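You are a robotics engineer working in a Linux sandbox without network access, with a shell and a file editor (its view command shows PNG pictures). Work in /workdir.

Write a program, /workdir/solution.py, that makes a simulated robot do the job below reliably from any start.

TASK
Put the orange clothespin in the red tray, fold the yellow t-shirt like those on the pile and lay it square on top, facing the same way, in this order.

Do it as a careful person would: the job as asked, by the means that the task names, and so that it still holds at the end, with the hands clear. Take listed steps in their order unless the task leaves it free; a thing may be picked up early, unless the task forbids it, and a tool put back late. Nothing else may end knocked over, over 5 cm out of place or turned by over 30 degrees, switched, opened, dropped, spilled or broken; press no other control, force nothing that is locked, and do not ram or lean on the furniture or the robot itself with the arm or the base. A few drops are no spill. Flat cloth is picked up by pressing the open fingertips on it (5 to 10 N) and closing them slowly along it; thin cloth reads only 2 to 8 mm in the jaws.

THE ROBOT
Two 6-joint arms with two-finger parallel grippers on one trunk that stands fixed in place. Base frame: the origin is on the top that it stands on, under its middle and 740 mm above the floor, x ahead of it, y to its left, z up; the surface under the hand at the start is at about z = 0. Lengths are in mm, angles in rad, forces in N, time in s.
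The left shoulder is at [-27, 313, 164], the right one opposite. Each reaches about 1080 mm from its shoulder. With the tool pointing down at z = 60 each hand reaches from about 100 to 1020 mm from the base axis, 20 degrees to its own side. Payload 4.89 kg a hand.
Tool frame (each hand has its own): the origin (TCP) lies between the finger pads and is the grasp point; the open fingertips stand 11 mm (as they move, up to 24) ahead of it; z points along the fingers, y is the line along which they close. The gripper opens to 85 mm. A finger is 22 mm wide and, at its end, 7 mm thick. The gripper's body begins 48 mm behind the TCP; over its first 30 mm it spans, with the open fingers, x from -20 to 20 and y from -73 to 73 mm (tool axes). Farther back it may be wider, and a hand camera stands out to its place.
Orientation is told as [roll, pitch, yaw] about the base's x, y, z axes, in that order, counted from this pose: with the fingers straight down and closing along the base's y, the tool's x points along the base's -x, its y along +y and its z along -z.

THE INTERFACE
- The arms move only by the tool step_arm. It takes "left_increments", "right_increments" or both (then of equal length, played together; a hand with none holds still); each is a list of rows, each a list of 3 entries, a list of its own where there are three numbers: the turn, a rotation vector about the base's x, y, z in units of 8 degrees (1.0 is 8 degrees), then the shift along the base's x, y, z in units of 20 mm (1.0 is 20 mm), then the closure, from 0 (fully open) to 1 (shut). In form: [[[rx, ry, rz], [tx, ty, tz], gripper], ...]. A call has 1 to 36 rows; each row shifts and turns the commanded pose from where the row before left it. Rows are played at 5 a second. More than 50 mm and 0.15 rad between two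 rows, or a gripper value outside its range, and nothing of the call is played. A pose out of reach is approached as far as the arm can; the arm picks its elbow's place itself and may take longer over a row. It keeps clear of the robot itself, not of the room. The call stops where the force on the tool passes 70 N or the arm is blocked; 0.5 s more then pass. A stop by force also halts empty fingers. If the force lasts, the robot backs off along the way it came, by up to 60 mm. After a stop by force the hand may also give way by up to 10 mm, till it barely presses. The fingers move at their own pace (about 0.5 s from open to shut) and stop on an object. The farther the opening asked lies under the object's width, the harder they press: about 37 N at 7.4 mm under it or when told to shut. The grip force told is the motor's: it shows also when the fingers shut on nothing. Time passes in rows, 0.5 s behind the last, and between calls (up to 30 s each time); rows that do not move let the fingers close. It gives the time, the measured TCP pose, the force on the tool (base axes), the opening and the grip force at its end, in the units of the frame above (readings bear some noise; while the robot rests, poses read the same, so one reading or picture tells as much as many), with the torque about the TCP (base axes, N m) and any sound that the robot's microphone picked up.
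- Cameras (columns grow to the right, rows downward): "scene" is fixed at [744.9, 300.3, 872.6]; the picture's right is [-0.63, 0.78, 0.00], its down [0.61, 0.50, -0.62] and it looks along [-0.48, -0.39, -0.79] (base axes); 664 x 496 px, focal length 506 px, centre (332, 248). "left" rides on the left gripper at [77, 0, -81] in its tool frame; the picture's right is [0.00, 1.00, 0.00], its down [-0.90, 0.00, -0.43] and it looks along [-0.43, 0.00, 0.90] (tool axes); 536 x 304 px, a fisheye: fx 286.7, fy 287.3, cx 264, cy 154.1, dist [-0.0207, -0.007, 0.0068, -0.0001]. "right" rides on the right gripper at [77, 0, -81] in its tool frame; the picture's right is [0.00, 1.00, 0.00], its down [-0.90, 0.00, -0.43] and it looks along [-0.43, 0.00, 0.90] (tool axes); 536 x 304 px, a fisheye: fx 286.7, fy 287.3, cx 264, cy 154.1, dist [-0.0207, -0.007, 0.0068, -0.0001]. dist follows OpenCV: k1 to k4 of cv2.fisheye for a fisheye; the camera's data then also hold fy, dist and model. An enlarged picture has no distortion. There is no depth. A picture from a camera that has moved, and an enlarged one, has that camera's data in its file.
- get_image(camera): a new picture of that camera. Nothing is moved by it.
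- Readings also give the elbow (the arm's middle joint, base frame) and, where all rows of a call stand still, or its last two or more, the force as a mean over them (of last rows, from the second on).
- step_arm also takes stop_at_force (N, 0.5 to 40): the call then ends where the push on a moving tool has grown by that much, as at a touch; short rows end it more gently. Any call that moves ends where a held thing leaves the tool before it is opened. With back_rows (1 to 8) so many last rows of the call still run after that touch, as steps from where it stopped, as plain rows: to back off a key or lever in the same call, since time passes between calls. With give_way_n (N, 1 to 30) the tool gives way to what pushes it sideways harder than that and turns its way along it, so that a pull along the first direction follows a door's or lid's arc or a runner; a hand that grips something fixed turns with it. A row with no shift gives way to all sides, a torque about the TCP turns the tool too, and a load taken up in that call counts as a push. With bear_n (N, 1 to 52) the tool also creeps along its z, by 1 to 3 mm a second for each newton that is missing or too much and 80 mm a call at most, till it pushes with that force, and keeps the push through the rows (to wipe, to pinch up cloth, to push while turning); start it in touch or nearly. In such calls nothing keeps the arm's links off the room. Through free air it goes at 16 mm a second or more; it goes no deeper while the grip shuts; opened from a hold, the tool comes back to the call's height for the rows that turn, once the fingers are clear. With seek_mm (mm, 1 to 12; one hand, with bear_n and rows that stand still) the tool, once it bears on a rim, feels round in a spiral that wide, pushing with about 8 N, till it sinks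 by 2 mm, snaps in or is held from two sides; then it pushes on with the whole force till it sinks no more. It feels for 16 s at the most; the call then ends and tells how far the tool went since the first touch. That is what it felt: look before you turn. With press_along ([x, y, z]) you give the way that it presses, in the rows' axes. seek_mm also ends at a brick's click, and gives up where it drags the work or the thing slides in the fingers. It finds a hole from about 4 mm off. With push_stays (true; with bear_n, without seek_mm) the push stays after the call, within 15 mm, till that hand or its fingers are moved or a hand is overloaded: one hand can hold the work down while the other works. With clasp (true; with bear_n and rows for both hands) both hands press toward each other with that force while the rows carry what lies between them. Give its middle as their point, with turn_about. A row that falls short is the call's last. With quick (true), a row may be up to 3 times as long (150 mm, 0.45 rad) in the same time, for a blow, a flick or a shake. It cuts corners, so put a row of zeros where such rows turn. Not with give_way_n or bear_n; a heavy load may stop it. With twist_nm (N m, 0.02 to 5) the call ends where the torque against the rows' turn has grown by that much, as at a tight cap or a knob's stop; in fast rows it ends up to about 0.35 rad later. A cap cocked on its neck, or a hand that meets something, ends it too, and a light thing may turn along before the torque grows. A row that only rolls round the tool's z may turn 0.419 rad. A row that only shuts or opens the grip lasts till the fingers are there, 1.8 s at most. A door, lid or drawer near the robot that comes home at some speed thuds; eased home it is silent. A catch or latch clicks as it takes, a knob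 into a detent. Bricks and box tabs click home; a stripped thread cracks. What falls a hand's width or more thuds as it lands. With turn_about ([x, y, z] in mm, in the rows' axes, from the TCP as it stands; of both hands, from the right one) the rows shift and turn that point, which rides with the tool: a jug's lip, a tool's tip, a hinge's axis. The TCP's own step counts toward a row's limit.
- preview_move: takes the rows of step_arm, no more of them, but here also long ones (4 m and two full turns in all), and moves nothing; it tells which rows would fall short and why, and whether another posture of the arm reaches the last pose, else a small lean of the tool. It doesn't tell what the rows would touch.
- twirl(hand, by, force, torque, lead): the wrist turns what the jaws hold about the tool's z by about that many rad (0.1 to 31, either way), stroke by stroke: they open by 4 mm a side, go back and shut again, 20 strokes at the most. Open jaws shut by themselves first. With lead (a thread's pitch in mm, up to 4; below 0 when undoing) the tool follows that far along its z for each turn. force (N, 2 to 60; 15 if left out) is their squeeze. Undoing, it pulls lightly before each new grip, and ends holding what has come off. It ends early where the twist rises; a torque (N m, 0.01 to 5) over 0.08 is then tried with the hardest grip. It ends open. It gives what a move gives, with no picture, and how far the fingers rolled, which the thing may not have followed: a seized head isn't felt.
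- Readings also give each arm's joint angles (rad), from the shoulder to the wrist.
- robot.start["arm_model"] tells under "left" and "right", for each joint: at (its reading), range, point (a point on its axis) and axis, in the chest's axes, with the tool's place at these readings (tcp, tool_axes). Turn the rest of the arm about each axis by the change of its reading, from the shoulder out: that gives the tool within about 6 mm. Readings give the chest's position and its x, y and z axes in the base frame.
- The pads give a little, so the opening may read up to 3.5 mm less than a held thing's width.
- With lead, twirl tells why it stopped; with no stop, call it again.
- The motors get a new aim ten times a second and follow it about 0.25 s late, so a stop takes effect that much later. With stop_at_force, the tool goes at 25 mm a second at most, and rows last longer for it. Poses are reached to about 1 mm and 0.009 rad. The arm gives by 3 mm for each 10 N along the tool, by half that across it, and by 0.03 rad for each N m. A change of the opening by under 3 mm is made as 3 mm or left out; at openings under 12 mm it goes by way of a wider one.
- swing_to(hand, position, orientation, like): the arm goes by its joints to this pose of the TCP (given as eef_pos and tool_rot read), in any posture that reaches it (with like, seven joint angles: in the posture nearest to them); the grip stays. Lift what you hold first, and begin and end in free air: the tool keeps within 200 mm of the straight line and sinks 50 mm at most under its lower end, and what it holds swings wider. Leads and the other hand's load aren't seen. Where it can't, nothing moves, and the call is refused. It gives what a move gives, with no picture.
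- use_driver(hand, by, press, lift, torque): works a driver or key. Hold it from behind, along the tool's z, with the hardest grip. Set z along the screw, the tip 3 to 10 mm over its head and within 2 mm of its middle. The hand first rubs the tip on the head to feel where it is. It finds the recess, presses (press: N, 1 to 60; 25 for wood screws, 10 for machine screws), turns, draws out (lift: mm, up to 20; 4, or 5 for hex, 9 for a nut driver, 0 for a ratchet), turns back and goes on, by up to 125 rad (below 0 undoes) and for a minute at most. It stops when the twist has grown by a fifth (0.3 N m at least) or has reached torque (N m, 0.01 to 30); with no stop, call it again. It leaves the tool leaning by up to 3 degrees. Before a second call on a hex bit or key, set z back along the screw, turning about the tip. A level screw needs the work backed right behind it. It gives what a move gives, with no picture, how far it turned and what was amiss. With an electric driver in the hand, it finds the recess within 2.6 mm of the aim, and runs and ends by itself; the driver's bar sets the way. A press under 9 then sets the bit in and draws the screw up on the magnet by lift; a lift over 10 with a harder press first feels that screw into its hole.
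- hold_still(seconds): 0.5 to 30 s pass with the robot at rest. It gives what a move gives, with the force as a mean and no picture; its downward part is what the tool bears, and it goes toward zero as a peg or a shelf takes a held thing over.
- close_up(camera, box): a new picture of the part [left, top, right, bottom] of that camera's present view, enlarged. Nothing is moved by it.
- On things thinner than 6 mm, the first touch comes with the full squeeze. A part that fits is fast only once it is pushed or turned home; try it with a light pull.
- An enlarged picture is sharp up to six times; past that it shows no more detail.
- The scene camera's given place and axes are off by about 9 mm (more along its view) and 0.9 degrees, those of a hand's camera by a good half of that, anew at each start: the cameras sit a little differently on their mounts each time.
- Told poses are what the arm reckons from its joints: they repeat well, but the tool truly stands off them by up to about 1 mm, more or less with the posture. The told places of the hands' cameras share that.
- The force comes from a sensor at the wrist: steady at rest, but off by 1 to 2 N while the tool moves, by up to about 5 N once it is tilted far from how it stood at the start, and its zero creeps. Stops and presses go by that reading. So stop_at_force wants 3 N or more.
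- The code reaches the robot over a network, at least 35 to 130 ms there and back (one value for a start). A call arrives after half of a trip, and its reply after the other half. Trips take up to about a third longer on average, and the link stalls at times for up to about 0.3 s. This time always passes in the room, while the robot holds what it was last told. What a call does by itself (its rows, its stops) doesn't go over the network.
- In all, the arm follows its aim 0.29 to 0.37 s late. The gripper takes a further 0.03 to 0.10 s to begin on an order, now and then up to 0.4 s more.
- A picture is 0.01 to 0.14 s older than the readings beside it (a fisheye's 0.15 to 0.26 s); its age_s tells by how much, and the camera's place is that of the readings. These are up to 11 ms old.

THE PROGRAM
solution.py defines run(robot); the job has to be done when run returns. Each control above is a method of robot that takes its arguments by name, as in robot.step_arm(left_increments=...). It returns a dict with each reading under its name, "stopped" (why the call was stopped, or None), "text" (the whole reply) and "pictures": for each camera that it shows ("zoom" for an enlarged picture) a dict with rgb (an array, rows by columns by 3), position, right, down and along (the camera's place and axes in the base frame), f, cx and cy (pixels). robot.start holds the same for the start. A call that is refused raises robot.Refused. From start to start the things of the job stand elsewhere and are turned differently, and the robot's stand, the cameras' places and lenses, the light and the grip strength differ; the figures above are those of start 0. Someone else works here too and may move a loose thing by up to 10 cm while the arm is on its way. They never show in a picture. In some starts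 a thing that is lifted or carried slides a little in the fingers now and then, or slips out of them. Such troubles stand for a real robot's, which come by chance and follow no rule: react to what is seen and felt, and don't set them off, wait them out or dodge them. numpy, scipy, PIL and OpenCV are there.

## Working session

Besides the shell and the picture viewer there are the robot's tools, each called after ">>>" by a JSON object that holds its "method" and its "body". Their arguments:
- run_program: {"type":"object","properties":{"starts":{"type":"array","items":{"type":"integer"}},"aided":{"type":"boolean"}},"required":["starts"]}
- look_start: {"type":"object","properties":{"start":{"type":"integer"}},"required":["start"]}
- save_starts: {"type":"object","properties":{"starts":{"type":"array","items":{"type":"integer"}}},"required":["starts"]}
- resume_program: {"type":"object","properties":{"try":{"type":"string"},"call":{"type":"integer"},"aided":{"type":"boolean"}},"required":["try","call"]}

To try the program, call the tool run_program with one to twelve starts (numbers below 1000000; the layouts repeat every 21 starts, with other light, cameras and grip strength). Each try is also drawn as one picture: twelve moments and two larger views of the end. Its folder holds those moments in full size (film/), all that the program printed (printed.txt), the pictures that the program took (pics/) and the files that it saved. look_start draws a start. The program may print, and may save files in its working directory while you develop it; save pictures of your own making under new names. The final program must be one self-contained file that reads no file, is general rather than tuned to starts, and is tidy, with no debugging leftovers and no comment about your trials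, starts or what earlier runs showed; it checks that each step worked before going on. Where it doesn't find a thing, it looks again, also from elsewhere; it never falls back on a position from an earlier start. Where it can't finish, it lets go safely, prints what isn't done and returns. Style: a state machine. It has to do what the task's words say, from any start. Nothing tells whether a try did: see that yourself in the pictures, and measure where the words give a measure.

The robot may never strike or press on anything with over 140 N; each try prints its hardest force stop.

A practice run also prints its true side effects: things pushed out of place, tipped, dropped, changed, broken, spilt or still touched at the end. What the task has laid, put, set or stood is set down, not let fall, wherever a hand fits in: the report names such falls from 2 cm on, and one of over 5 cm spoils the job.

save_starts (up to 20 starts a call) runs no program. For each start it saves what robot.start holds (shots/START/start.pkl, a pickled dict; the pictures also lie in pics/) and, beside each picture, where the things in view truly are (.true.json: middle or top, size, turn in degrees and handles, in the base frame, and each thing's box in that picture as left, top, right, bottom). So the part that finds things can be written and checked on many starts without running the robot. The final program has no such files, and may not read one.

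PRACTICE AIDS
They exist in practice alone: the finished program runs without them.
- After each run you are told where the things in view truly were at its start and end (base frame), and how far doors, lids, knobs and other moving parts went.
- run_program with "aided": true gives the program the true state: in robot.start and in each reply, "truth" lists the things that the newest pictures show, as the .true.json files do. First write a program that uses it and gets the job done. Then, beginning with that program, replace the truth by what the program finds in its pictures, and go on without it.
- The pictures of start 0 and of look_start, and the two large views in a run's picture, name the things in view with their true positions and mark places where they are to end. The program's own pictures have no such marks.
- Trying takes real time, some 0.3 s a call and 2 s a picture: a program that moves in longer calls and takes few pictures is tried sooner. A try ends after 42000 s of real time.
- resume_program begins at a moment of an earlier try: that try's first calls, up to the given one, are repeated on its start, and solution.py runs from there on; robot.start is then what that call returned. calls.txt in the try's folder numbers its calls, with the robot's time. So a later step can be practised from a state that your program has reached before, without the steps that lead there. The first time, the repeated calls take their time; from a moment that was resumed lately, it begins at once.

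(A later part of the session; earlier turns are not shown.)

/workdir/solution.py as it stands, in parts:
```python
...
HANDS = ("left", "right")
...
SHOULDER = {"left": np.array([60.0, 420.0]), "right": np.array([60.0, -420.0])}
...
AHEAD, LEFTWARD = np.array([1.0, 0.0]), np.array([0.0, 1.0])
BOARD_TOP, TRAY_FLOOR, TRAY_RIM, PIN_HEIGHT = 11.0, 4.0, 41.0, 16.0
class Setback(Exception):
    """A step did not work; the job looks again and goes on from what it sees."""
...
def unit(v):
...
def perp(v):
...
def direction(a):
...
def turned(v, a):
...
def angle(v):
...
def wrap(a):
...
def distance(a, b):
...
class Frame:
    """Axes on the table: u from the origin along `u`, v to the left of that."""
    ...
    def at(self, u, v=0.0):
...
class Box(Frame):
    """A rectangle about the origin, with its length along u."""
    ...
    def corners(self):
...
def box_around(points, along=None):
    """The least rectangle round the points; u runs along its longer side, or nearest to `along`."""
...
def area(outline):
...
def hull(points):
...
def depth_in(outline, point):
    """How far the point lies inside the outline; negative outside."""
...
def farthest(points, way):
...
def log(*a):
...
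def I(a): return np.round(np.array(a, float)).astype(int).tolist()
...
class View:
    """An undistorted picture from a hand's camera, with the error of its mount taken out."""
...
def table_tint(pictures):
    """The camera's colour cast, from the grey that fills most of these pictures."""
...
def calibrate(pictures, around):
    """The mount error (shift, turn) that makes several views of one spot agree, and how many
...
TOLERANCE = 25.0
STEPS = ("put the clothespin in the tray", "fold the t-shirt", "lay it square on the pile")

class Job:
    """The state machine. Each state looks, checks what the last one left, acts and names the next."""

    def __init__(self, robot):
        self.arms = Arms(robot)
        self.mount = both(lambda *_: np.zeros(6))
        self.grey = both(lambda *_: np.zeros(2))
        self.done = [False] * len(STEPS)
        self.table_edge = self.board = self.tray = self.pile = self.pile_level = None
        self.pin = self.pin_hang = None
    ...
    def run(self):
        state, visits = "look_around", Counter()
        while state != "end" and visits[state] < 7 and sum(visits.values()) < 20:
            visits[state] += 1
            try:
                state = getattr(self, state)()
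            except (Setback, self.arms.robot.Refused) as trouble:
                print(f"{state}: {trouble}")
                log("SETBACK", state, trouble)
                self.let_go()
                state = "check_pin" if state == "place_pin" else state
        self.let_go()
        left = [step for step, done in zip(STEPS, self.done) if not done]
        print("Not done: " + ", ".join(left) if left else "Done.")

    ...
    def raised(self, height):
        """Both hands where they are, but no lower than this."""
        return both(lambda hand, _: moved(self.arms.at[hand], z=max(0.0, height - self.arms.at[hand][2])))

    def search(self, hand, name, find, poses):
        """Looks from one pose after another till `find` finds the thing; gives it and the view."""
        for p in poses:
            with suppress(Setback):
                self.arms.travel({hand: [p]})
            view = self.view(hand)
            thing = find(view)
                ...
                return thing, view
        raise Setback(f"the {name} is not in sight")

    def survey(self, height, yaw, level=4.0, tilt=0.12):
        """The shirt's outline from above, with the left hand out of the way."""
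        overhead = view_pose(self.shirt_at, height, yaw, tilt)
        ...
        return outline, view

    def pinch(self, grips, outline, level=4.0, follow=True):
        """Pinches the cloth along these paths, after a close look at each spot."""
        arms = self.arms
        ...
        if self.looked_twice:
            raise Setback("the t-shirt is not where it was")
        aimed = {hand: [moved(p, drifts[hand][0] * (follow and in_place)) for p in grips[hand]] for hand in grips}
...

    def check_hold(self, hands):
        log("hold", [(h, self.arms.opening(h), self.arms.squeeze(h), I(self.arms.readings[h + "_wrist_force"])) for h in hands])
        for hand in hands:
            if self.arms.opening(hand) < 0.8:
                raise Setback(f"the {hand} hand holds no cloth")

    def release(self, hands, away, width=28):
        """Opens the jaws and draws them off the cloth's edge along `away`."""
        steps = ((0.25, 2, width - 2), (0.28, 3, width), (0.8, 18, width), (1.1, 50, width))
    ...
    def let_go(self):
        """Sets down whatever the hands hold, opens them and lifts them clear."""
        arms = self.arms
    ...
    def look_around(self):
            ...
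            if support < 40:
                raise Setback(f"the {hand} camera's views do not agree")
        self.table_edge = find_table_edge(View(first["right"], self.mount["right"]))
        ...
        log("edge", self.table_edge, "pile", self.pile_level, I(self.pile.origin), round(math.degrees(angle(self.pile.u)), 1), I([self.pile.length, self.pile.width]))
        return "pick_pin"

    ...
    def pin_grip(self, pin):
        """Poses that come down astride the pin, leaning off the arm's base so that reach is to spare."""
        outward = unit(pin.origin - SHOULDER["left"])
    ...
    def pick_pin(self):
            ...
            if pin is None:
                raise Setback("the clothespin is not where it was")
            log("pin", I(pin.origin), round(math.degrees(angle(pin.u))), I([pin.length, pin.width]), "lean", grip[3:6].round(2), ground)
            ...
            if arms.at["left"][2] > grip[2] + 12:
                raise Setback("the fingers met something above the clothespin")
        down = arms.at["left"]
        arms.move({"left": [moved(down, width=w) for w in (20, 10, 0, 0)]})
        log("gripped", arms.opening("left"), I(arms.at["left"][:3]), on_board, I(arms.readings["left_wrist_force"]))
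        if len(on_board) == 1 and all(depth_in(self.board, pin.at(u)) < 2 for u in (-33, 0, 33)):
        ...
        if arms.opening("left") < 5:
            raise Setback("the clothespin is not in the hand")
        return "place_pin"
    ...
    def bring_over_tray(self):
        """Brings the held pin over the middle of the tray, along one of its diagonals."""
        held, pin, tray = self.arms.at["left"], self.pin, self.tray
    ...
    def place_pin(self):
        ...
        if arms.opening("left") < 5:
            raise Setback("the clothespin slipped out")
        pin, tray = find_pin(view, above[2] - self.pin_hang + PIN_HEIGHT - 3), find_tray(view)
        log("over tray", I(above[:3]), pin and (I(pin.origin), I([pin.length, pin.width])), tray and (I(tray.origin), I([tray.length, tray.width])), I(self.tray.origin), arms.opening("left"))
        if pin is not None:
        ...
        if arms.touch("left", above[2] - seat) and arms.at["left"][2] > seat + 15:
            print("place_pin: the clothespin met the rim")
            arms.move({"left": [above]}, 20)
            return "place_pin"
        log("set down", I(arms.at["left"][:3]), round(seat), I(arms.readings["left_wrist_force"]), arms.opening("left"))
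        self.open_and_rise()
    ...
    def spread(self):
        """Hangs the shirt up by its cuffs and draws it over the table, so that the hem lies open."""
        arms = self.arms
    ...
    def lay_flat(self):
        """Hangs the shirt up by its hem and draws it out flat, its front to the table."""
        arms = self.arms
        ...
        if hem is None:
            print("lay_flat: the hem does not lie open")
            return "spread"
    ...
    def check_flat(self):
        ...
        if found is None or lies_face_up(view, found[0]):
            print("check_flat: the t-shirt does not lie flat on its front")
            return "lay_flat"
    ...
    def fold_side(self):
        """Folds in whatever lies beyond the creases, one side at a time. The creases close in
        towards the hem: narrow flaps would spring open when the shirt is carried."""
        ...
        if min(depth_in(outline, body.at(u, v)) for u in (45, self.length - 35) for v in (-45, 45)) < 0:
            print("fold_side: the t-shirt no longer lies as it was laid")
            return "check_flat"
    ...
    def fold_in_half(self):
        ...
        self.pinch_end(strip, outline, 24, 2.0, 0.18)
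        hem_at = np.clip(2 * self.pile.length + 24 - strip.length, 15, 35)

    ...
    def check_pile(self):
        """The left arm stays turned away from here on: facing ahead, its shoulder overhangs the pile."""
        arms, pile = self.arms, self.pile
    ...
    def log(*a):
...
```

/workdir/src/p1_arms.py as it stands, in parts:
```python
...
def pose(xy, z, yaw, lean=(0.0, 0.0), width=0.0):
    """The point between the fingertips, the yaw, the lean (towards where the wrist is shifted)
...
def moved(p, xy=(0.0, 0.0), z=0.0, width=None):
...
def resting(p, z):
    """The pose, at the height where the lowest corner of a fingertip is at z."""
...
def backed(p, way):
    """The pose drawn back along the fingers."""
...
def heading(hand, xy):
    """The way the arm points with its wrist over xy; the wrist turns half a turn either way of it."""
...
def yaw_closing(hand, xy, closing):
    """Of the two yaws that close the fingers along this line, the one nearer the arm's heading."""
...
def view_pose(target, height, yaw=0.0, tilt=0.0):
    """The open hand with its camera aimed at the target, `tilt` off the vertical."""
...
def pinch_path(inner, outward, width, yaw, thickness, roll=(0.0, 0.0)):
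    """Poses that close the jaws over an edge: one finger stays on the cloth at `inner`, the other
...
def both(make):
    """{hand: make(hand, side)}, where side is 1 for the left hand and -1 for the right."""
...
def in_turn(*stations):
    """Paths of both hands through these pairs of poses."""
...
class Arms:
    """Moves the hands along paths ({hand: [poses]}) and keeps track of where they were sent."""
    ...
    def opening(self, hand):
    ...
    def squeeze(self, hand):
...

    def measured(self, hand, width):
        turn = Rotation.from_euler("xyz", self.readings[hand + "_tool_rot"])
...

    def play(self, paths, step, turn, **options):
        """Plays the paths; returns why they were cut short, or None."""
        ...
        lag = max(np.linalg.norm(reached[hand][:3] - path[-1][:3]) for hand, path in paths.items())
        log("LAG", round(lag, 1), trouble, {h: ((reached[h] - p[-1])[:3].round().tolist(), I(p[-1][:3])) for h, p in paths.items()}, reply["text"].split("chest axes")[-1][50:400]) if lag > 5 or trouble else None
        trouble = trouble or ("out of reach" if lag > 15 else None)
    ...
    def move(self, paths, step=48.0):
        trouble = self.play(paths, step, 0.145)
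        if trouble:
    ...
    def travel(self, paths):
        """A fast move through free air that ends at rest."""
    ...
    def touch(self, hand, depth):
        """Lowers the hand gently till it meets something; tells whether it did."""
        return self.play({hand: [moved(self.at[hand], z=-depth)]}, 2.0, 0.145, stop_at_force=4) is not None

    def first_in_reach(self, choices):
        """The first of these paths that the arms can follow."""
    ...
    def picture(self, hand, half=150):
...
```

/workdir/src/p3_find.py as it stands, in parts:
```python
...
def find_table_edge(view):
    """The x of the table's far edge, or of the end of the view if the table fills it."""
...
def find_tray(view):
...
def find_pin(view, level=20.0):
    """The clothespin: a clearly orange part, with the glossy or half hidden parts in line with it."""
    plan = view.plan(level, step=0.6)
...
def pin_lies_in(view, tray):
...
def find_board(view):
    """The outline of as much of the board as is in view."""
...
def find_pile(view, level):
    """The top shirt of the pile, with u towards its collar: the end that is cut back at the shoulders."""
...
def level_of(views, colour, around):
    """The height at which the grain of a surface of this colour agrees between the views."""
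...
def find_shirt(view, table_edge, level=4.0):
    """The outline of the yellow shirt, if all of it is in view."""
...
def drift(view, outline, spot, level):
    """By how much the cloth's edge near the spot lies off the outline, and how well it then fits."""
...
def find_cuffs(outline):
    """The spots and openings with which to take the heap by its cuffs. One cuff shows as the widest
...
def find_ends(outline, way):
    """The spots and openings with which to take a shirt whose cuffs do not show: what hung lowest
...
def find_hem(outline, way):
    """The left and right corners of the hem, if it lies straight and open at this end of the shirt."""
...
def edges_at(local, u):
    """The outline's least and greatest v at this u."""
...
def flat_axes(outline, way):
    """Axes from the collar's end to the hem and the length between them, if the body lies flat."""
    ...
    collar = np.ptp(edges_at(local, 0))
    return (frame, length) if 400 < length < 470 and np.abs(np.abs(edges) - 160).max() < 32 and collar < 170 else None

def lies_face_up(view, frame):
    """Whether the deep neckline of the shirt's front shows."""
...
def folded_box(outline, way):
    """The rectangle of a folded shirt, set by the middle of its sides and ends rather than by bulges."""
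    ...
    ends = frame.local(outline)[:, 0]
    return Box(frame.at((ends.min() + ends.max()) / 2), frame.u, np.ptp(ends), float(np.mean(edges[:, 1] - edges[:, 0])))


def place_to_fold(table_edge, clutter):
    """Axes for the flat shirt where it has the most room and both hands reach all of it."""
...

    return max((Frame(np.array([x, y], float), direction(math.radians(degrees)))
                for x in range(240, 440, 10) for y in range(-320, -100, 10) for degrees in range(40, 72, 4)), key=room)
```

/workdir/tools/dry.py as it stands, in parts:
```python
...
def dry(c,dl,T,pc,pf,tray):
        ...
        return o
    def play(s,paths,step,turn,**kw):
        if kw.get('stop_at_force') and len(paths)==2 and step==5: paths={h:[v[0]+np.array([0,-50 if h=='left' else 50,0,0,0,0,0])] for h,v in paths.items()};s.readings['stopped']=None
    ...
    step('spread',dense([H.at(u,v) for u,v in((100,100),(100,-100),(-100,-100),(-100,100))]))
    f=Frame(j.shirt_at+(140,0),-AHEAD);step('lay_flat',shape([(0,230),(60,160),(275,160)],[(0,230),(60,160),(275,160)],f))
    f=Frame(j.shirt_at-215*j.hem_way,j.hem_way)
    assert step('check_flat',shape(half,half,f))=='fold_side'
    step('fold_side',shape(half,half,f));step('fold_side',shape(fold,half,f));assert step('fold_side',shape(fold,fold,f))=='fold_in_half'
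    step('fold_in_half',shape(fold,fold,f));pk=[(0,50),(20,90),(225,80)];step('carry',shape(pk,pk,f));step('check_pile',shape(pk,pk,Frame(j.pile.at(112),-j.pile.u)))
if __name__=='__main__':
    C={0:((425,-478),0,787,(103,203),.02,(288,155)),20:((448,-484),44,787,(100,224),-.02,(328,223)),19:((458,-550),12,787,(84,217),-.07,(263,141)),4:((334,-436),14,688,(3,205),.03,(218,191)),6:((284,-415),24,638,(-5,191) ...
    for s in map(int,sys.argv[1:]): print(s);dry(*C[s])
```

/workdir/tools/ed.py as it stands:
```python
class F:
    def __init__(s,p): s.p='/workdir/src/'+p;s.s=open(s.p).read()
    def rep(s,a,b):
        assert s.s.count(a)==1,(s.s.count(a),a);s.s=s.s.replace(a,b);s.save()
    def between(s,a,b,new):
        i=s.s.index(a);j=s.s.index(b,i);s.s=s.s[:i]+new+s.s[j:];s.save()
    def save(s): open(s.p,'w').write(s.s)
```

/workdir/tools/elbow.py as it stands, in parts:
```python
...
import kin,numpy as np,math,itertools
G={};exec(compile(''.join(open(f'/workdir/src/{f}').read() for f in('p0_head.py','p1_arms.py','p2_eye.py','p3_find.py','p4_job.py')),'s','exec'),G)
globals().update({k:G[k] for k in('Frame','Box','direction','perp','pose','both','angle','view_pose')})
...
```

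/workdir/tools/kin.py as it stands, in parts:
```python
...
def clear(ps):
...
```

```bash
cd /workdir && cp -r src dev/src_028 && cat > src/p4_job.py <<'EOF'
# ---------------------------------------------------------------- the job

OUTLOOKS = {
    "left": [view_pose(spot, 520) for spot in ((280, 220), (450, 150), (450, 380), (330, 20))],
    "right": [view_pose(spot, 560) for spot in ((520, -420), (500, -150), (330, -450), (450, 0))],
}
CALIBRATION_VIEWS = ((450, 0.0, 0.0), (340, 1.45, 0.44), (320, -0.25, 0.1), (340, -1.6, 0.44))
PILE_APPROACH = view_pose((230, 200), 470, -2.3)
PILE_VIEWS = [view_pose(spot, 470, -math.pi) for spot in ((60, 200), (0, 170), (150, 170))]
REST = {"left": pose((480, 380), 300, 0, width=85), "right": pose((500, -430), 330, 0, width=85)}
PARKED = (pose((540, -220), 400, 0, width=62), pose((500, -100), 470, 0, (-0.5, 0), 62))
LANDING = ((280, -11, 238), (224, -11, 223), (209, -11, 203), (29, -2, 53), (0, -1, 34))  # u, v, z from the set-down
PAT = ((-20, -1, 60), (-20, -1, 24))
TOLERANCE = 25.0
STEPS = ("put the clothespin in the tray", "fold the t-shirt", "lay it square on the pile")
AFTER_SETBACK = {"place_pin": "check_pin", "carry": "pick_up", "lay_on_pile": "check_pile"}


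class Job:
    """The state machine. Each state looks, checks what the last one left, acts and names the next."""

    def __init__(self, robot):
        self.arms = Arms(robot)
        self.mount = both(lambda *_: np.zeros(6))
        self.grey = both(lambda *_: np.zeros(2))
        self.done = [False] * len(STEPS)
        self.table_edge = self.board = self.tray = self.pile = self.pile_level = None
        self.pin = self.pin_hang = None
        self.shirt_at = self.hem_way = self.body = self.length = None
        self.folded = self.spacing = self.landing = None
        self.looked_twice = False

    def run(self):
        state, visits = "look_around", Counter()
        while state != "end" and visits[state] < 7 and sum(visits.values()) < 45:
            visits[state] += 1
            try:
                state = getattr(self, state)()
            except (Setback, self.arms.robot.Refused) as trouble:
                print(f"{state}: {trouble}")
                log("SETBACK", state, trouble)
                self.let_go()
                state = AFTER_SETBACK.get(state, state)
        self.let_go()
        undone = [step for step, done in zip(STEPS, self.done) if not done]
        print("Not done: " + ", ".join(undone) if undone else "Done.")

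    # ------------------------------------------------------------ shared moves

    def view(self, hand):
        return View(self.arms.picture(hand), self.mount[hand], self.grey[hand])

    def raised(self, height):
        """Both hands where they are, but no lower than this."""
        return both(lambda hand, _: moved(self.arms.at[hand], z=max(0.0, height - self.arms.at[hand][2])))

    def search(self, hand, name, find, poses):
        """Looks from one pose after another till `find` finds the thing; gives it and the view."""
        for p in poses:
            with suppress(Setback):
                self.arms.travel({hand: [p]})
            view = self.view(hand)
            thing = find(view)
            if thing is not None:
                return thing, view
        raise Setback(f"the {name} is not in sight")

    def search_shirt(self, hand, poses, level=4.0):
        return self.search(hand, "t-shirt", lambda view: find_shirt(view, self.table_edge, level), poses)

    def survey(self, height, yaw, level=4.0, tilt=0.12):
        """The shirt's outline from above, with the left hand out of the way."""
        overhead = view_pose(self.shirt_at, height, yaw, tilt)
        with suppress(Setback):
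            self.arms.travel(in_turn(self.raised(140), {"left": REST["left"], "right": overhead}))
        outline, view = self.search_shirt("right", [overhead] + OUTLOOKS["right"], level)
        self.shirt_at = box_around(outline).origin
        return outline, view

    def pinch(self, grips, outline, level=4.0, follow=True):
        """Pinches the cloth along these paths, after a close look at each spot."""
        arms = self.arms
        arms.travel({hand: [backed(path[0], 110)] for hand, path in grips.items()})
        drifts = {hand: drift(self.view(hand), outline, path[0][:2], level) for hand, path in grips.items()}
        log("drift", [(hand, I(grips[hand][0][:2]), shift, round(fit, 2)) for hand, (shift, fit) in drifts.items()])
        in_place = all(fit > 0.6 and np.abs(shift).max() < 19 for shift, fit in drifts.values())
        self.looked_twice = not in_place and not self.looked_twice
        if self.looked_twice:
            raise Setback("the t-shirt is not where it was")
        aimed = {hand: [moved(p, drifts[hand][0] * (follow and in_place)) for p in grips[hand]] for hand in grips}
        count = max(map(len, aimed.values())) + 1
        arms.move({hand: [backed(path[0], way) for way in (42, 14, 5, 0)] + (path + [path[-1]] * count)[:count]
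                   for hand, path in aimed.items()}, 42)
        self.check_hold(grips)
        self.firm_up(grips)

    def firm_up(self, hands):
        """Jaws that first met the cloth wide open hold it weakly; closed anew from close by, they hold it hard."""
        arms = self.arms
        for _ in range(2):
            slack = [hand for hand in hands if arms.squeeze(hand) < 15]
            if slack:
                arms.move({hand: [moved(arms.at[hand], width=w) for w in (max(6.5, arms.opening(hand) + 1), 0, 0)]
                           for hand in slack})
                log("firmed", slack)
                self.check_hold(slack)

    def check_hold(self, hands):
        log("hold", [(h, self.arms.opening(h), self.arms.squeeze(h), I(self.arms.readings[h + "_wrist_force"])) for h in hands])
        for hand in hands:
            if not self.arms.holds(hand):
                raise Setback(f"the {hand} hand holds no cloth")

    def release(self, hands, away, width=28):
        """Opens the jaws and draws them off the cloth's edge along `away`."""
        steps = ((0.25, 2, width - 2), (0.28, 3, width), (0.8, 18, width), (1.1, 50, width))
        self.arms.move({hand: [moved(self.arms.at[hand], share * away, z, opening) for share, z, opening in steps]
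                        for hand in hands}, 40)

    def let_go(self):
        """Sets down whatever the hands hold, opens them and lifts them clear."""
        arms = self.arms
        shut = [hand for hand in HANDS if arms.at[hand][6] < 5]
        loaded = [hand for hand in shut if arms.holds(hand)]
        with suppress(Setback, arms.robot.Refused):
            if loaded:
                arms.play({hand: [moved(arms.at[hand], z=min(0.0, 90 - arms.at[hand][2]))] for hand in shut}, 40)
            for hand in loaded:
                if arms.at[hand][2] > 12:
                    arms.touch(hand, arms.at[hand][2] - 10)
            if shut:
                arms.play({hand: [moved(arms.at[hand], z=z, width=32) for z in (2, 4)] for hand in shut}, 40)
            arms.play(in_turn(self.raised(150)), 20, stop_at_force=15)

    # ------------------------------------------------------------ getting to know the table

    def look_around(self):
        arms = self.arms
        arms.travel(both(lambda hand, _: [moved(arms.at[hand], z=60), OUTLOOKS[hand][0]]))
        first = both(lambda hand, _: arms.picture(hand))
        self.grey = both(lambda hand, _: table_tint([first[hand]]))
        self.table_edge = find_table_edge(View(first["right"]))
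        self.tray, _ = self.search("left", "tray", find_tray, OUTLOOKS["left"])
        heap, _ = self.search_shirt("right", OUTLOOKS["right"])
        self.shirt_at = box_around(heap).origin
        pictures = self.calibrate_cameras({"left": self.tray.origin, "right": self.shirt_at})
        self.table_edge = find_table_edge(View(first["right"], self.mount["right"]))
        rough, view = self.look_at_pile(50)
        views = [view] + [View(p, self.mount["left"], self.grey["left"]) for p in pictures["left"]]
        self.pile_level = level_of(views, "blue", rough.origin)
        self.pile = find_pile(view, self.pile_level) or rough
        log("edge", self.table_edge, "pile", self.pile_level, I(self.pile.origin), round(math.degrees(angle(self.pile.u)), 1), I([self.pile.length, self.pile.width]))
        return "pick_pin"

    def calibrate_cameras(self, spots):
        """Each hand's camera looks at one spot from several sides; gives the pictures."""
        spots = {hand: np.maximum(spot, (290, -600)) for hand, spot in spots.items()}
        pictures = both(lambda *_: [])
        for station in CALIBRATION_VIEWS:
            with suppress(Setback):
                self.arms.travel(both(lambda hand, _: [view_pose(spots[hand], *station)]))
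            for hand in HANDS:
                pictures[hand].append(self.arms.picture(hand))
        for hand in HANDS:
            self.grey[hand] = table_tint(pictures[hand])
            self.mount[hand], support = calibrate(pictures[hand], spots[hand])
            log("mount", hand, self.mount[hand].round(4).tolist(), support, self.grey[hand].round(2))
            if support < 40:
                raise Setback(f"the {hand} camera's views do not agree")
        return pictures

    def look_at_pile(self, level):
        self.arms.travel(in_turn(self.raised(260), {"left": PILE_APPROACH, "right": REST["right"]}))
        found = self.search("left", "pile", lambda view: find_pile(view, level), PILE_VIEWS)
        self.arms.travel({"left": [PILE_APPROACH]})
        return found

    # ------------------------------------------------------------ the clothespin

    def look_at_tray(self):
        overhead = view_pose(np.maximum(self.tray.origin, (280, -100)), 420)
        self.tray, view = self.search("left", "tray", find_tray, [overhead] + OUTLOOKS["left"])
        board = find_board(view)
        self.board = self.pile.corners() if board is None else board
        return view

    def over_board(self, points):
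        return any(depth_in(self.board, point) > -2 for point in points)

    def pin_grip(self, pin):
        """Poses that come down astride the pin, leaning off the arm's base so that reach is to spare."""
        outward = unit(pin.origin - SHOULDER["left"])
        along, across = (way * np.sign(outward @ way) for way in (pin.u, pin.v))
        yaw = yaw_closing("left", pin.origin, pin.v)
        other = yaw - math.copysign(math.pi, yaw - heading("left", pin.origin))
        leans = sorted(itertools.product((0, 0.25, 0.42, 0.58), (0, 0.14, 0.28)), key=lambda ab: ab[0] + 2 * ab[1])
        grips = [resting(pose(pin.origin, 0, y, a * along + b * across, 30), 2) for a, b in leans for y in (yaw, other)]
        choices = ({"left": [backed(p, 170), backed(p, 85), p, moved(p, -9 * outward, -5)]} for p in grips)
        return self.arms.first_in_reach(choices)["left"][:3]

    def hover_over_pin(self):
        """Follows the pin till a close look finds it under the hand; gives it, the grip and the ground's height."""
        pin = find_pin(self.look_at_tray()) or self.search("left", "clothespin", find_pin, OUTLOOKS["left"])[0]
        for attempt in range(4):
            high, hover, grip = self.pin_grip(pin)
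            self.arms.travel({"left": [hover] if attempt else [high, hover]})
            ground = [BOARD_TOP * self.over_board([pin.at(u)]) for u in (-30, 0, 30)]
            aim, pin = pin, find_pin(self.view("left"), np.mean(ground) + PIN_HEIGHT - 3)
            if pin is None:
                raise Setback("the clothespin is not where it was")
            log("pin", I(pin.origin), round(math.degrees(angle(pin.u))), I([pin.length, pin.width]), "lean", grip[3:6].round(2), ground)
            if distance(pin.origin, aim.origin) < 7 and abs(pin.u @ aim.v) < 0.1:
                break
        return pin, moved(grip, pin.origin - grip[:2]), ground[1]

    def pick_pin(self):
        """Takes the pin across its middle. One that lies along the board's edge is first drawn clear of it."""
        arms = self.arms
        pin, grip, ground = self.hover_over_pin()
        fingers = {side: [pin.at(u, side * v) for u in (-11, 11) for v in (7, 22)] for side in (1, -1)}
        on_board = [side for side in (1, -1) if self.over_board(fingers[side])]
        grip = resting(grip, BOARD_TOP + 1.5 if on_board else 2.0)
        arms.move({"left": [moved(grip, z=55), moved(grip, z=30)]}, 30)
        if arms.touch("left", 30):
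            arms.move({"left": [moved(arms.at["left"], z=2)]})
            if arms.at["left"][2] > grip[2] + 12:
                raise Setback("the fingers met something above the clothespin")
        down = arms.at["left"]
        arms.move({"left": [moved(down, width=w) for w in (20, 10, 0, 0)]})
        log("gripped", arms.opening("left"), I(arms.at["left"][:3]), on_board, I(arms.readings["left_wrist_force"]))
        if len(on_board) == 1 and all(depth_in(self.board, pin.at(u)) < 2 for u in (-33, 0, 33)):
            arms.move({"left": [moved(down, -25 * on_board[0] * pin.v, 1, 0)]}, 20)
            self.open_and_rise()
            return "pick_pin"
        self.pin, self.pin_hang = pin, down[2] - ground
        arms.move({"left": [moved(down, z=TRAY_RIM + 18 - ground, width=0)]}, 20)
        if arms.opening("left") < 5:
            raise Setback("the clothespin is not in the hand")
        return "place_pin"

    def open_and_rise(self):
        down = self.arms.at["left"]
        self.arms.move({"left": [moved(down, width=w) for w in (20, 26, 26)] + [moved(down, z=70, width=26)]}, 25)

    def bring_over_tray(self):
        """Brings the held pin over the middle of the tray, along one of its diagonals."""
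        held, pin, tray = self.arms.at["left"], self.pin, self.tray

        def spun(turn):
            spot = tray.origin - turned(pin.origin - held[:2], turn)
            return pose(spot, held[2], held[3] + turn, turned(held[4:6], turn))

        turns = [wrap(angle(a * tray.u + b * tray.v) - angle(pin.u)) for a in (1, -1) for b in (0.85, -0.85)]
        choices = ({"left": [p, moved(p, z=-45)]} for p in map(spun, sorted(turns, key=abs)))
        goal = self.arms.first_in_reach(choices)["left"][0]
        self.arms.move({"left": [goal] * 3}, 30)
        self.pin = Frame(tray.origin, turned(pin.u, goal[3] - held[3]))
        return goal

    def place_pin(self):
        """Sets the pin down once a look shows that it still hangs over the middle of the tray."""
        arms = self.arms
        above = self.bring_over_tray()
        view = self.view("left")
        if arms.opening("left") < 5:
            raise Setback("the clothespin slipped out")
        pin, tray = find_pin(view, above[2] - self.pin_hang + PIN_HEIGHT - 3), find_tray(view)
        log("over tray", I(above[:3]), pin and (I(pin.origin), I([pin.length, pin.width])), tray and (I(tray.origin), I([tray.length, tray.width])), I(self.tray.origin), arms.opening("left"))
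        if pin is not None:
            self.pin.origin = pin.origin
        if tray is None:
            ahead = direction(above[3])
            higher = [pose(above[:2] + 40 * ahead, 200, above[3], 0.3 * ahead)]
            tray, _ = self.search("left", "tray", find_tray, higher + [moved(p, width=0) for p in OUTLOOKS["left"]])
            arms.move({"left": [moved(above, z=60), above]})
        self.tray = tray
        if distance(self.pin.origin, tray.origin) > 7:
            return "place_pin"
        seat = TRAY_FLOOR + BOARD_TOP * self.over_board(tray.corners()) + self.pin_hang + 2
        if arms.touch("left", above[2] - seat) and arms.at["left"][2] > seat + 15:
            print("place_pin: the clothespin met the rim")
            arms.move({"left": [above]}, 20)
            return "place_pin"
        log("set down", I(arms.at["left"][:3]), round(seat), I(arms.readings["left_wrist_force"]), arms.opening("left"))
        self.open_and_rise()
        return "check_pin"

    def check_pin(self):
        view = self.look_at_tray()
        self.done[0] = pin_lies_in(view, self.tray)
        return "spread" if self.done[0] else "pick_pin"

    # ------------------------------------------------------------ laying the shirt out

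    def clutter(self):
        return hull(np.vstack([self.board, self.tray.corners(), self.pile.corners()]))

    def take_ends(self, outline, ends):
        """Takes two ends of the shirt, the left hand first. Close to the right arm's base, that arm
        makes room meanwhile, and the left hand draws its end out of the way."""
        arms = self.arms
        spots, widths = (dict(zip(HANDS, part)) for part in zip(*sorted(ends, key=lambda end: -end[0][1])))

        def grip(hand, lean, twist):
            across = turned(unit(spots["left"] - spots["right"]), twist)
            return [resting(pose(spots[hand], 0, angle(across) - math.pi, lean * across, width), -1.5)
                    for width in np.linspace(widths[hand], 0, 5)]

        right = grip("right", -0.2, 0)
        hover = backed(right[0], 110)
        lift = (0.35 * (480 - spots["left"][0]), 0)

        def plan(waiting, tilt, pull, twist):
            left = grip("left", 0.35, twist)
            holding = moved(left[-1], pull * direction(0.4), 12)
            holding[4] += tilt
            approach = [pose((420, 100), 300, -1.2, width=62), moved(backed(left[0], 110), (60, 120), 80)]
            overhead = moved(hover, z=waiting[2] - hover[2])
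            return {"left": approach + [backed(left[0], 110), left[0]] + [holding] * 3 + [moved(holding, lift, 48)],
                    "right": [waiting] * 5 + [overhead, right[0], moved(right[-1], lift, 60)]}

        ways = [(hover, 0, 0, 0)] + [(parked, 0.45, pull, twist) for twist in (0, -0.45)
                                     for parked in PARKED for pull in (0, 35, 70, 105)]
        plans = [plan(*way) for way in ways]
        paths = arms.first_in_reach(plans)
        twist = next(way[-1] for way, candidate in zip(ways, plans) if candidate is paths)
        log("cuffs", I(list(spots.values())), "choice", [p is paths for p in plans].index(True))
        arms.travel({hand: path[:3] for hand, path in paths.items()})
        self.pinch({"left": grip("left", 0.35, twist)}, outline, 12, follow=False)
        arms.move({hand: path[4:6] for hand, path in paths.items()})
        self.pinch({"right": right}, outline, 12, follow=False)
        arms.move({hand: path[-1:] for hand, path in paths.items()})

    def spread(self):
        """Hangs the shirt up by its cuffs and draws it over the table, so that the hem lies open."""
        arms = self.arms
        outline, _ = self.survey(450, 0, 8, 0)
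        if self.hem_way is None:
            self.take_ends(outline, find_cuffs(outline) or find_ends(outline, -AHEAD))
        else:
            self.take_ends(outline, find_ends(outline, self.hem_way))
        far = min(670, self.table_edge - 38)
        near = max(290, far - 345)
        middle = min(-170, self.clutter()[:, 1].min() - 240)
        self.shirt_at, self.hem_way = np.array([far - 140, middle]), -AHEAD

        def stretched(x, z, half, lean=(0.0, 0.45)):
            return both(lambda _, side: pose((x, middle + side * half), z, -math.pi / 2, (lean[0], side * lean[1])))

        arms.move(in_turn(stretched(460, 400, min(200, distance(*arms.at.values()) / 2))))
        self.check_hold(HANDS)
        arms.play(in_turn(stretched(460, 400, 300)), 5, stop_at_force=4)
        self.check_hold(HANDS)
        half = distance(*arms.at.values()) / 2 - 20
        log("half", half)
        arms.move(in_turn(stretched(near + 55, 390, half), stretched(near, 310, half),
                          stretched(far, 15, half, (-0.3, 0.35))))
        self.check_hold(HANDS)
        steps = ((0, 0, 0), (0, 0, 1), (0, 18, 25), (-40, 35, 70))
        arms.move(both(lambda hand, side: [moved(arms.at[hand], (x, side * y), z, 38) for x, y, z in steps]))
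        return "lay_flat"

    def lay_flat(self):
        """Hangs the shirt up by its hem and draws it out flat, its front to the table."""
        arms = self.arms
        outline, _ = self.survey(560, max(0.0, angle(self.hem_way * np.sign(self.hem_way[0]))))
        hem = find_hem(outline, self.hem_way)
        if hem is None:
            print("lay_flat: the hem does not lie open")
            return "spread"
        across = unit(hem["left"] - hem["right"])
        forward = -perp(across)
        outward = forward * np.sign(forward @ self.hem_way)
        inner = both(lambda hand, side: hem[hand] - 23 * outward - side * 12 * across)
        self.pinch(both(lambda hand, _: pinch_path(inner[hand], outward, 38, angle(across) - math.pi, 1.0)), outline)
        held = Frame((arms.at["left"][:2] + arms.at["right"][:2]) / 2, forward)
        half = distance(*arms.at.values()) / 2 + 2
        place = place_to_fold(self.table_edge, self.clutter())
        log("place", I(place.origin), round(math.degrees(angle(place.u))), "hem", I(list(hem.values())))

        def stretched(frame, u, z, lean):
            yaw = angle(frame.u) - math.pi / 2
            return both(lambda _, side: pose(frame.at(u, side * half), z, yaw, lean * frame.u))

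        hanging = Frame(np.array([330.0, min(-165.0, held.origin[1])]), forward)
        arms.move(in_turn(stretched(held, 0, 80, 0), stretched(hanging, 0, 465, 0.2)), 40)
        self.check_hold(HANDS)
        arms.move(in_turn(stretched(place, -105, 465, 0.5)), 25)
        way = ((-70, 415, 0.5), (383, 35, 0.2), (408, 13, 0.1))
        arms.move(in_turn(*[stretched(place, *station) for station in way]), 40)
        self.release(HANDS, 20 * place.u, 30)
        self.shirt_at, self.hem_way = place.at(215), place.u
        return "check_flat"

    def check_flat(self):
        outline, view = self.survey(580, angle(self.hem_way))
        found = flat_axes(outline, self.hem_way)
        if found is None or lies_face_up(view, found[0]):
            print("check_flat: the t-shirt does not lie flat on its front")
            return "lay_flat"
        self.body, self.length = found
        log("flat", I(self.body.origin), round(math.degrees(angle(self.body.u))), round(self.length))
        return "fold_side"

    # ------------------------------------------------------------ folding

    def crease(self, side):
        """The line on which a side is folded in. The two close in towards the hem, because narrow flaps
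        spring open when the shirt hangs; both start a little to the left, as the first fold pulls to the right."""
        shoulder = self.body.at(0, 6 + side * (self.pile.width / 2 - 3))
        hem = self.body.at(self.length, side * (self.pile.width / 2 - 15))
        return Frame(shoulder, unit(hem - shoulder))

    def flap_grips(self, outline, side):
        """Pinches for what lies beyond this side's crease: the hem's corner and the sleeve."""
        crease = self.crease(side)
        out, local = side * crease.v, crease.local(outline) * (1, side)
        corner = farthest(local, np.array([0.6, 1]))
        flaps = {"left": (corner[0] - 20, corner[1], 30, 1.0), "right": (100, edges_at(local, 100)[1], 38, 2.0)}
        log("side", side, I(corner), I(flaps["right"][1]))
        grips = {}
        for hand, (u, reach, depth, thickness) in flaps.items():
            if reach > 28:
                depth = min(depth, reach - 10)
                inner = crease.at(u, side * (reach - depth))
                grips[hand] = pinch_path(inner, out, depth + 13, yaw_closing(hand, inner, out), thickness)
        return grips

    def fold_side(self):
        """Folds in whatever lies beyond the creases, one side at a time."""
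        arms, body = self.arms, self.body
        outline, _ = self.survey(560, angle(body.u))
        if min(depth_in(outline, body.at(u, v)) for u in (45, self.length - 35) for v in (-40, 40)) < 0:
            print("fold_side: the t-shirt no longer lies as it was laid")
            return "check_flat"
        for side in (1, -1):
            grips = self.flap_grips(outline, side)
            if grips:
                break
        else:
            return "fold_in_half"
        self.pinch(grips, outline)
        crease = self.crease(side)
        out = side * crease.v

        def arc(start):
            radius = (start[:2] - crease.origin) @ out - 3
            return [pose(start[:2] - radius * (1 - math.cos(math.pi * t)) * out,
                         3 + 0.88 * radius * math.sin(math.pi * t) + 9 * t, start[3],
                         (1 - t) * start[4:6] - 0.3 * t * out)
                    for t in np.linspace(0, 1, 11)[1:]]

        arms.move({hand: arc(arms.at[hand]) for hand in grips})
        log("folded", [arms.opening(h) for h in grips])
        self.release(grips, -35 * out)
        return "fold_side"

    def pinch_end(self, shirt, outline, depth, thickness, roll, abreast=False):
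        """Pinches both corners of the folded shirt's far end; `abreast`, on one line square to its sides."""
        local = shirt.local(outline)
        sides = edges_at(local, shirt.length / 2 - 35)
        v = both(lambda _, side: np.mean(sides) + side * max(52, np.ptp(sides) / 2 - 22))
        u = both(lambda hand, _: local[np.abs(local[:, 1] - v[hand]) < 11, 0].max(initial=0) - depth)
        if abreast:
            u = dict.fromkeys(HANDS, (u["left"] + u["right"]) / 2)

        def grip(hand, side):
            yaw = angle(shirt.u) - side * math.pi / 2
            return pinch_path(shirt.at(u[hand], v[hand]), shirt.u, depth + 15, yaw, thickness, side * roll * shirt.v)

        self.pinch(both(grip), outline, 2 * thickness)

    def fold_in_half(self):
        """Folds the hem up to the shoulders."""
        arms = self.arms
        outline, _ = self.survey(520, angle(self.body.u), 6)
        strip = folded_box(outline, self.body.u)
        log("strip", I(self.body.local(strip.origin)), I([strip.length, strip.width]), round(area(outline) / strip.length / strip.width, 2))
        if is_folded(outline, strip, self.pile):
            return "pick_up"
        if strip.length < self.pile.length + 60 or strip.width > self.pile.width + TOLERANCE:
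            print("fold_in_half: the sides are not folded in")
            return "fold_side"
        self.pinch_end(strip, outline, 24, 2.0, 0.18)
        hem_at = np.clip(2 * self.pile.length + 24 - self.length, 15, 35) if strip.length < self.length else 15

        def arc(hand, side):
            start = arms.at[hand]
            radius = (strip.local(start[:2])[0] + strip.length / 2 - hem_at - 33) / 2
            return [pose(start[:2] - radius * (1 - math.cos(math.pi * t)) * strip.u,
                         5 + 0.85 * radius * math.sin(math.pi * t) + 18 * t, start[3],
                         (0.1 - 0.35 * t) * strip.u + (0.18 + 0.12 * t) * side * strip.v)
                    for t in np.linspace(0, 1, 14)[1:]]

        arms.move(both(arc))
        log("halved", [arms.opening(h) for h in HANDS])
        self.release(HANDS, -24 * strip.u)
        self.shirt_at = strip.at(115 - strip.length / 2)
        return "pick_up"

    # ------------------------------------------------------------ onto the pile

    def holding(self, frame, station, leans=((0, 0.11), (0, -0.11))):
        """Both hands at the shirt's fold, about this u, v and z; each leans along u and v."""
        u, v, z = station
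        return both(lambda hand, side: pose(frame.at(u, v + self.spacing[hand]), z, angle(frame.u) - side * math.pi / 2,
                                            np.array(leans[side < 0]) @ [frame.u, frame.v]))

    def pick_up(self):
        """Lifts the folded shirt by its fold, so that it hangs collar down."""
        self.pile, _ = self.look_at_pile(self.pile_level)
        arms = self.arms
        outline, _ = self.survey(420, angle(self.body.u), 14)
        shirt = folded_box(outline, self.body.u)
        log("package", I([shirt.length, shirt.width]), round(area(outline) / shirt.length / shirt.width, 2))
        self.done[1] = is_folded(outline, shirt, self.pile)
        if not self.done[1]:
            print("pick_up: the t-shirt is not folded in half")
            return "fold_in_half"
        self.pinch_end(shirt, outline, 40, 6.0, 0.09, abreast=True)
        grips = both(lambda hand, _: shirt.local(arms.at[hand][:2]))
        self.folded, self.spacing = shirt, both(lambda hand, side: grips[hand][1] + side)
        fold = (grips["left"][0] + grips["right"][0]) / 2
        way = ((fold - 30, 0, 90), (fold - 110, 0, 200), (fold - 120, 0, 280))
        arms.move(in_turn(*[self.holding(shirt, station) for station in way]), 45)
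        self.check_hold(HANDS)
        return "carry"

    def carry(self):
        """Brings the shirt to the pile's front. The wrists lean apart: the left keeps off its own shoulder,
        and the right leans the more, the farther back it has to reach past the mast."""
        arms, pile = self.arms, self.pile
        rear = Frame(pile.at(38 - self.folded.length / 2), pile.u)
        least = np.clip(0.36 - 0.0038 * rear.origin[0], 0.25, 0.62)
        leans = itertools.product(((least, 0), (least + 0.15, 0), (least, 0.15), (least + 0.1, 0.28)),
                                  ((-0.45, -0.3), (-0.55, -0.3), (-0.5, -0.4)))
        way = np.array(LANDING + PAT) + (0, 0, self.pile_level)
        self.landing = arms.first_in_reach(in_turn(*[self.holding(rear, station, (left, right)) for station in way])
                                           for right, left in leans)
        log("leans", [pile.local(pile.origin + self.landing[h][0][4:6]).round(2) for h in HANDS])
        over_table = self.raised(380)
        arms.move({hand: path[:2] for hand, path in self.landing.items()}, 40)
        if not all(map(arms.holds, HANDS)):
            arms.move(in_turn(self.raised(380), over_table))
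            raise Setback("the t-shirt slipped out of a hand")
        return "lay_on_pile"

    def lay_on_pile(self):
        """Lays the shirt down collar first, which turns it face up, and pats the pinched fold flat."""
        arms = self.arms
        arms.move({hand: path[2:len(LANDING)] for hand, path in self.landing.items()}, 25)
        log("placed", [arms.opening(h) for h in HANDS])
        self.release(HANDS, -24 * self.pile.u, 32)
        above, pressed = (both(lambda hand, _: self.landing[hand][k]) for k in (-2, -1))
        arms.move(in_turn(above, above, above))
        arms.play(in_turn(pressed), 4, stop_at_force=5)
        log("patted", [I(arms.at[h][:3]) for h in HANDS], [I(arms.readings[h + "_wrist_force"]) for h in HANDS])
        arms.move(in_turn(above))
        return "check_pile"

    def check_pile(self):
        """The left arm stays turned away from here on: facing ahead, its shoulder overhangs the pile."""
        arms, pile = self.arms, self.pile
        risen = self.raised(220)
        with suppress(Setback):
            arms.travel(in_turn(risen, {"left": risen["left"], "right": moved(risen["right"], (200, -120), 40)}))
        tray_views = [view_pose(self.tray.origin, 450, math.pi / 2, tilt) for tilt in (0.3, 0.1)]
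        self.tray, view = self.search("right", "tray", find_tray, tray_views)
        self.done[0] = pin_lies_in(view, self.tray)
        arms.travel({"right": [REST["right"]]})
        outline, _ = self.search_shirt("left", PILE_VIEWS, self.pile_level + 32)
        shirt = folded_box(outline, pile.u)
        log("on pile", I(pile.local(shirt.origin)), round(math.degrees(angle(shirt.u) - angle(pile.u)), 1), I([shirt.length, shirt.width]), I(pile.local(outline).min(0)), I(pile.local(outline).max(0)))
        self.done[1] = max(abs(shirt.length - pile.length), abs(shirt.width - pile.width)) < TOLERANCE
        self.done[2] = np.abs(pile.local(shirt.corners()) - pile.local(pile.corners())).max() < TOLERANCE
        return "end"


def run(robot):
    Job(robot).run()
EOF
cat > /tmp/e.py <<'EOF'
exec(open('/workdir/tools/ed.py').read())
f=F('p4_job.py')
f.rep("hem_at = np.clip(2 * self.pile.length + 24 - self.length, 15, 35) if strip.length < self.length else 15","hem_at = np.clip(2 * self.pile.length + 24 - strip.length, 15, 35)")
f=F('p1_arms.py')
f.rep('''    def measured(self, hand, width):''','''    def holds(self, hand):
        """Whether the shut jaws have anything between them."""
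        return self.opening(hand) >= 0.8

    def measured(self, hand, width):''')
f.rep("def play(self, paths, step, turn, **options):","def play(self, paths, step, turn=0.145, **options):")
f.rep("trouble = self.play(paths, step, 0.145)","trouble = self.play(paths, step)")
f.rep("2.0, 0.145, stop_at_force=4)","2.0, stop_at_force=4)")
f.rep('reply["text"].split("chest axes")[-1][50:400]) if lag','[l[:300] for l in reply["text"].split("\\n") if "reach" in l]) if lag')
f=F('p3_find.py')
f.rep('''    return Box(frame.at((ends.min() + ends.max()) / 2), frame.u, np.ptp(ends), float(np.mean(edges[:, 1] - edges[:, 0])))
''','''    return Box(frame.at((ends.min() + ends.max()) / 2), frame.u, np.ptp(ends), float(np.ptp(edges, axis=1).mean()))


def is_folded(outline, box, pile):
    """Whether the outline fills its rectangle, and that is about as large as the pile."""
    filled = 0.85 < area(outline) / (box.length * box.width) < 1.1
    return filled and abs(box.length - pile.length) < 45 and abs(box.width - pile.width) < 45
''')
f.rep('''    return (frame, length) if 400 < length < 470 and np.abs(np.abs(edges) - 160).max() < 32 and collar < 170 else None''','''    flat = 395 < length < 470 and np.abs(np.abs(edges) - 160).max() < 32 and collar < 170
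    return (frame, length) if flat else None''')
f.rep('''    return max((Frame(np.array([x, y], float), direction(math.radians(degrees)))
                for x in range(240, 440, 10) for y in range(-320, -100, 10) for degrees in range(40, 72, 4)), key=room)''','''    places = itertools.product(range(240, 440, 10), range(-320, -100, 10), np.radians(range(40, 72, 4)))
    return max((Frame(np.array([x, y], float), direction(turn)) for x, y, turn in places), key=room)''')
EOF
python3 /tmp/e.py
cat > tools/final.sh <<'EOF'
#!/bin/bash
cd /workdir; cat src/p*.py | grep -vE '^\s*log\(' > solution.py; python3 -c "exec(open('solution.py').read())"; grep -nE '\blog\(|\bI\(' solution.py | grep -v 'np\.log'; awk 'length>120{print FILENAME": "FNR": "length}' solution.py; wc -l solution.py
EOF
chmod +x tools/final.sh; tools/final.sh; python3 -m pyflakes solution.py 2>&1 | head
sed -i "s/def play(s,paths,step,turn,\*\*kw)/def play(s,paths,step,turn=0.145,**kw)/; s/step('carry',shape(pk,pk,f));/assert step('pick_up',shape(pk,pk,f))=='carry';j.carry();j.lay_on_pile();/" tools/dry.py
sed -i "s/6:((284,-415),24,638,(-5,191),.175,(198,221))/6:((284,-415),24,638,(-5,191),.175,(198,221)),15:((437,-390),14,738,(54,226),.02,(238,181)),7:((398,-485),5,738,(54,199),.1,(241,166))/" tools/dry.py
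tools/build.sh; TH=24 python3 tools/dry.py 0 19 15 7 4 6 2>&1 | grep -v rj6 | cut -c1-200
```

```text
1202 solution.py
python3.13: No module named pyflakes
0
     cuffs [[383, -381], [392, -576]] choice 0
     place [330, -280] 52 hem [[395, -10], [395, -330]]
     leans [array([-0.45, -0.3 ]), array([0.25, 0.  ])]
19
     cuffs [[397, -464], [446, -653]] choice 0
     place [330, -270] 52 hem [[395, -10], [395, -330]]
     leans [array([-0.45, -0.3 ]), array([ 0.32, -0.  ])]
   ['lay_on_pile:1202'] {'lself': (21, 'cam', 'link', 2)}
15
     cuffs [[373, -306], [429, -493]] choice 0
     place [310, -250] 52 hem [[395, -10], [395, -330]]
     leans [array([-0.45, -0.3 ]), array([0.44, 0.  ])]
7
     cuffs [[348, -392], [374, -586]] choice 0
     place [310, -260] 52 hem [[395, -10], [395, -330]]
     leans [array([-0.45, -0.3 ]), array([ 0.44, -0.  ])]
   ['release:768', 'lay_on_pile:1204'] {'arms': (21, 'w1', 'w2', 3)}
   ['lay_on_pile:1206'] {'arms': (22, 'w1', 'w2', 0)}
4
     cuffs [[270, -352], [326, -539]] choice 1
     place [310, -250] 60 hem [[375, -10], [375, -330]]
     leans [array([-0.45, -0.3 ]), array([ 0.62, -0.  ])]
   ['release:768', 'lay_on_pile:1204'] {'rpole': (18, 'cam', 3)}
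   ['lay_on_pile:1206'] {'rpole': (19, 'cam', 0)}
   ['lay_on_pile:1207'] {'rpole': (19, 'cam', 0)}
   ['lay_on_pile:1209'] {'rpole': (19, 'cam', 0)}
   ['check_pile:1217', 'step:52'] {'rpole': (21, 'cam', 0)}
6
     cuffs [[206, -343], [294, -518]] choice 7
     place [250, -240] 56 hem [[325, -20], [325, -340]]
     leans [array([-0.45, -0.3 ]), array([0.62, 0.  ])]
   ['lay_on_pile:1202'] {'rpole': (23, 'cam', 2)}
   ['release:768', 'lay_on_pile:1204'] {'rpole': (6, 'cam', 3)}
   ['lay_on_pile:1206'] {'rpole': (7, 'cam', 0)}
   ['lay_on_pile:1207'] {'rpole': (8, 'cam', 0)}
   ['lay_on_pile:1209'] {'rpole': (8, 'cam', 0)}
   ['check_pile:1217', 'step:52'] {'rpole': (11, 'cam', 0)}
```

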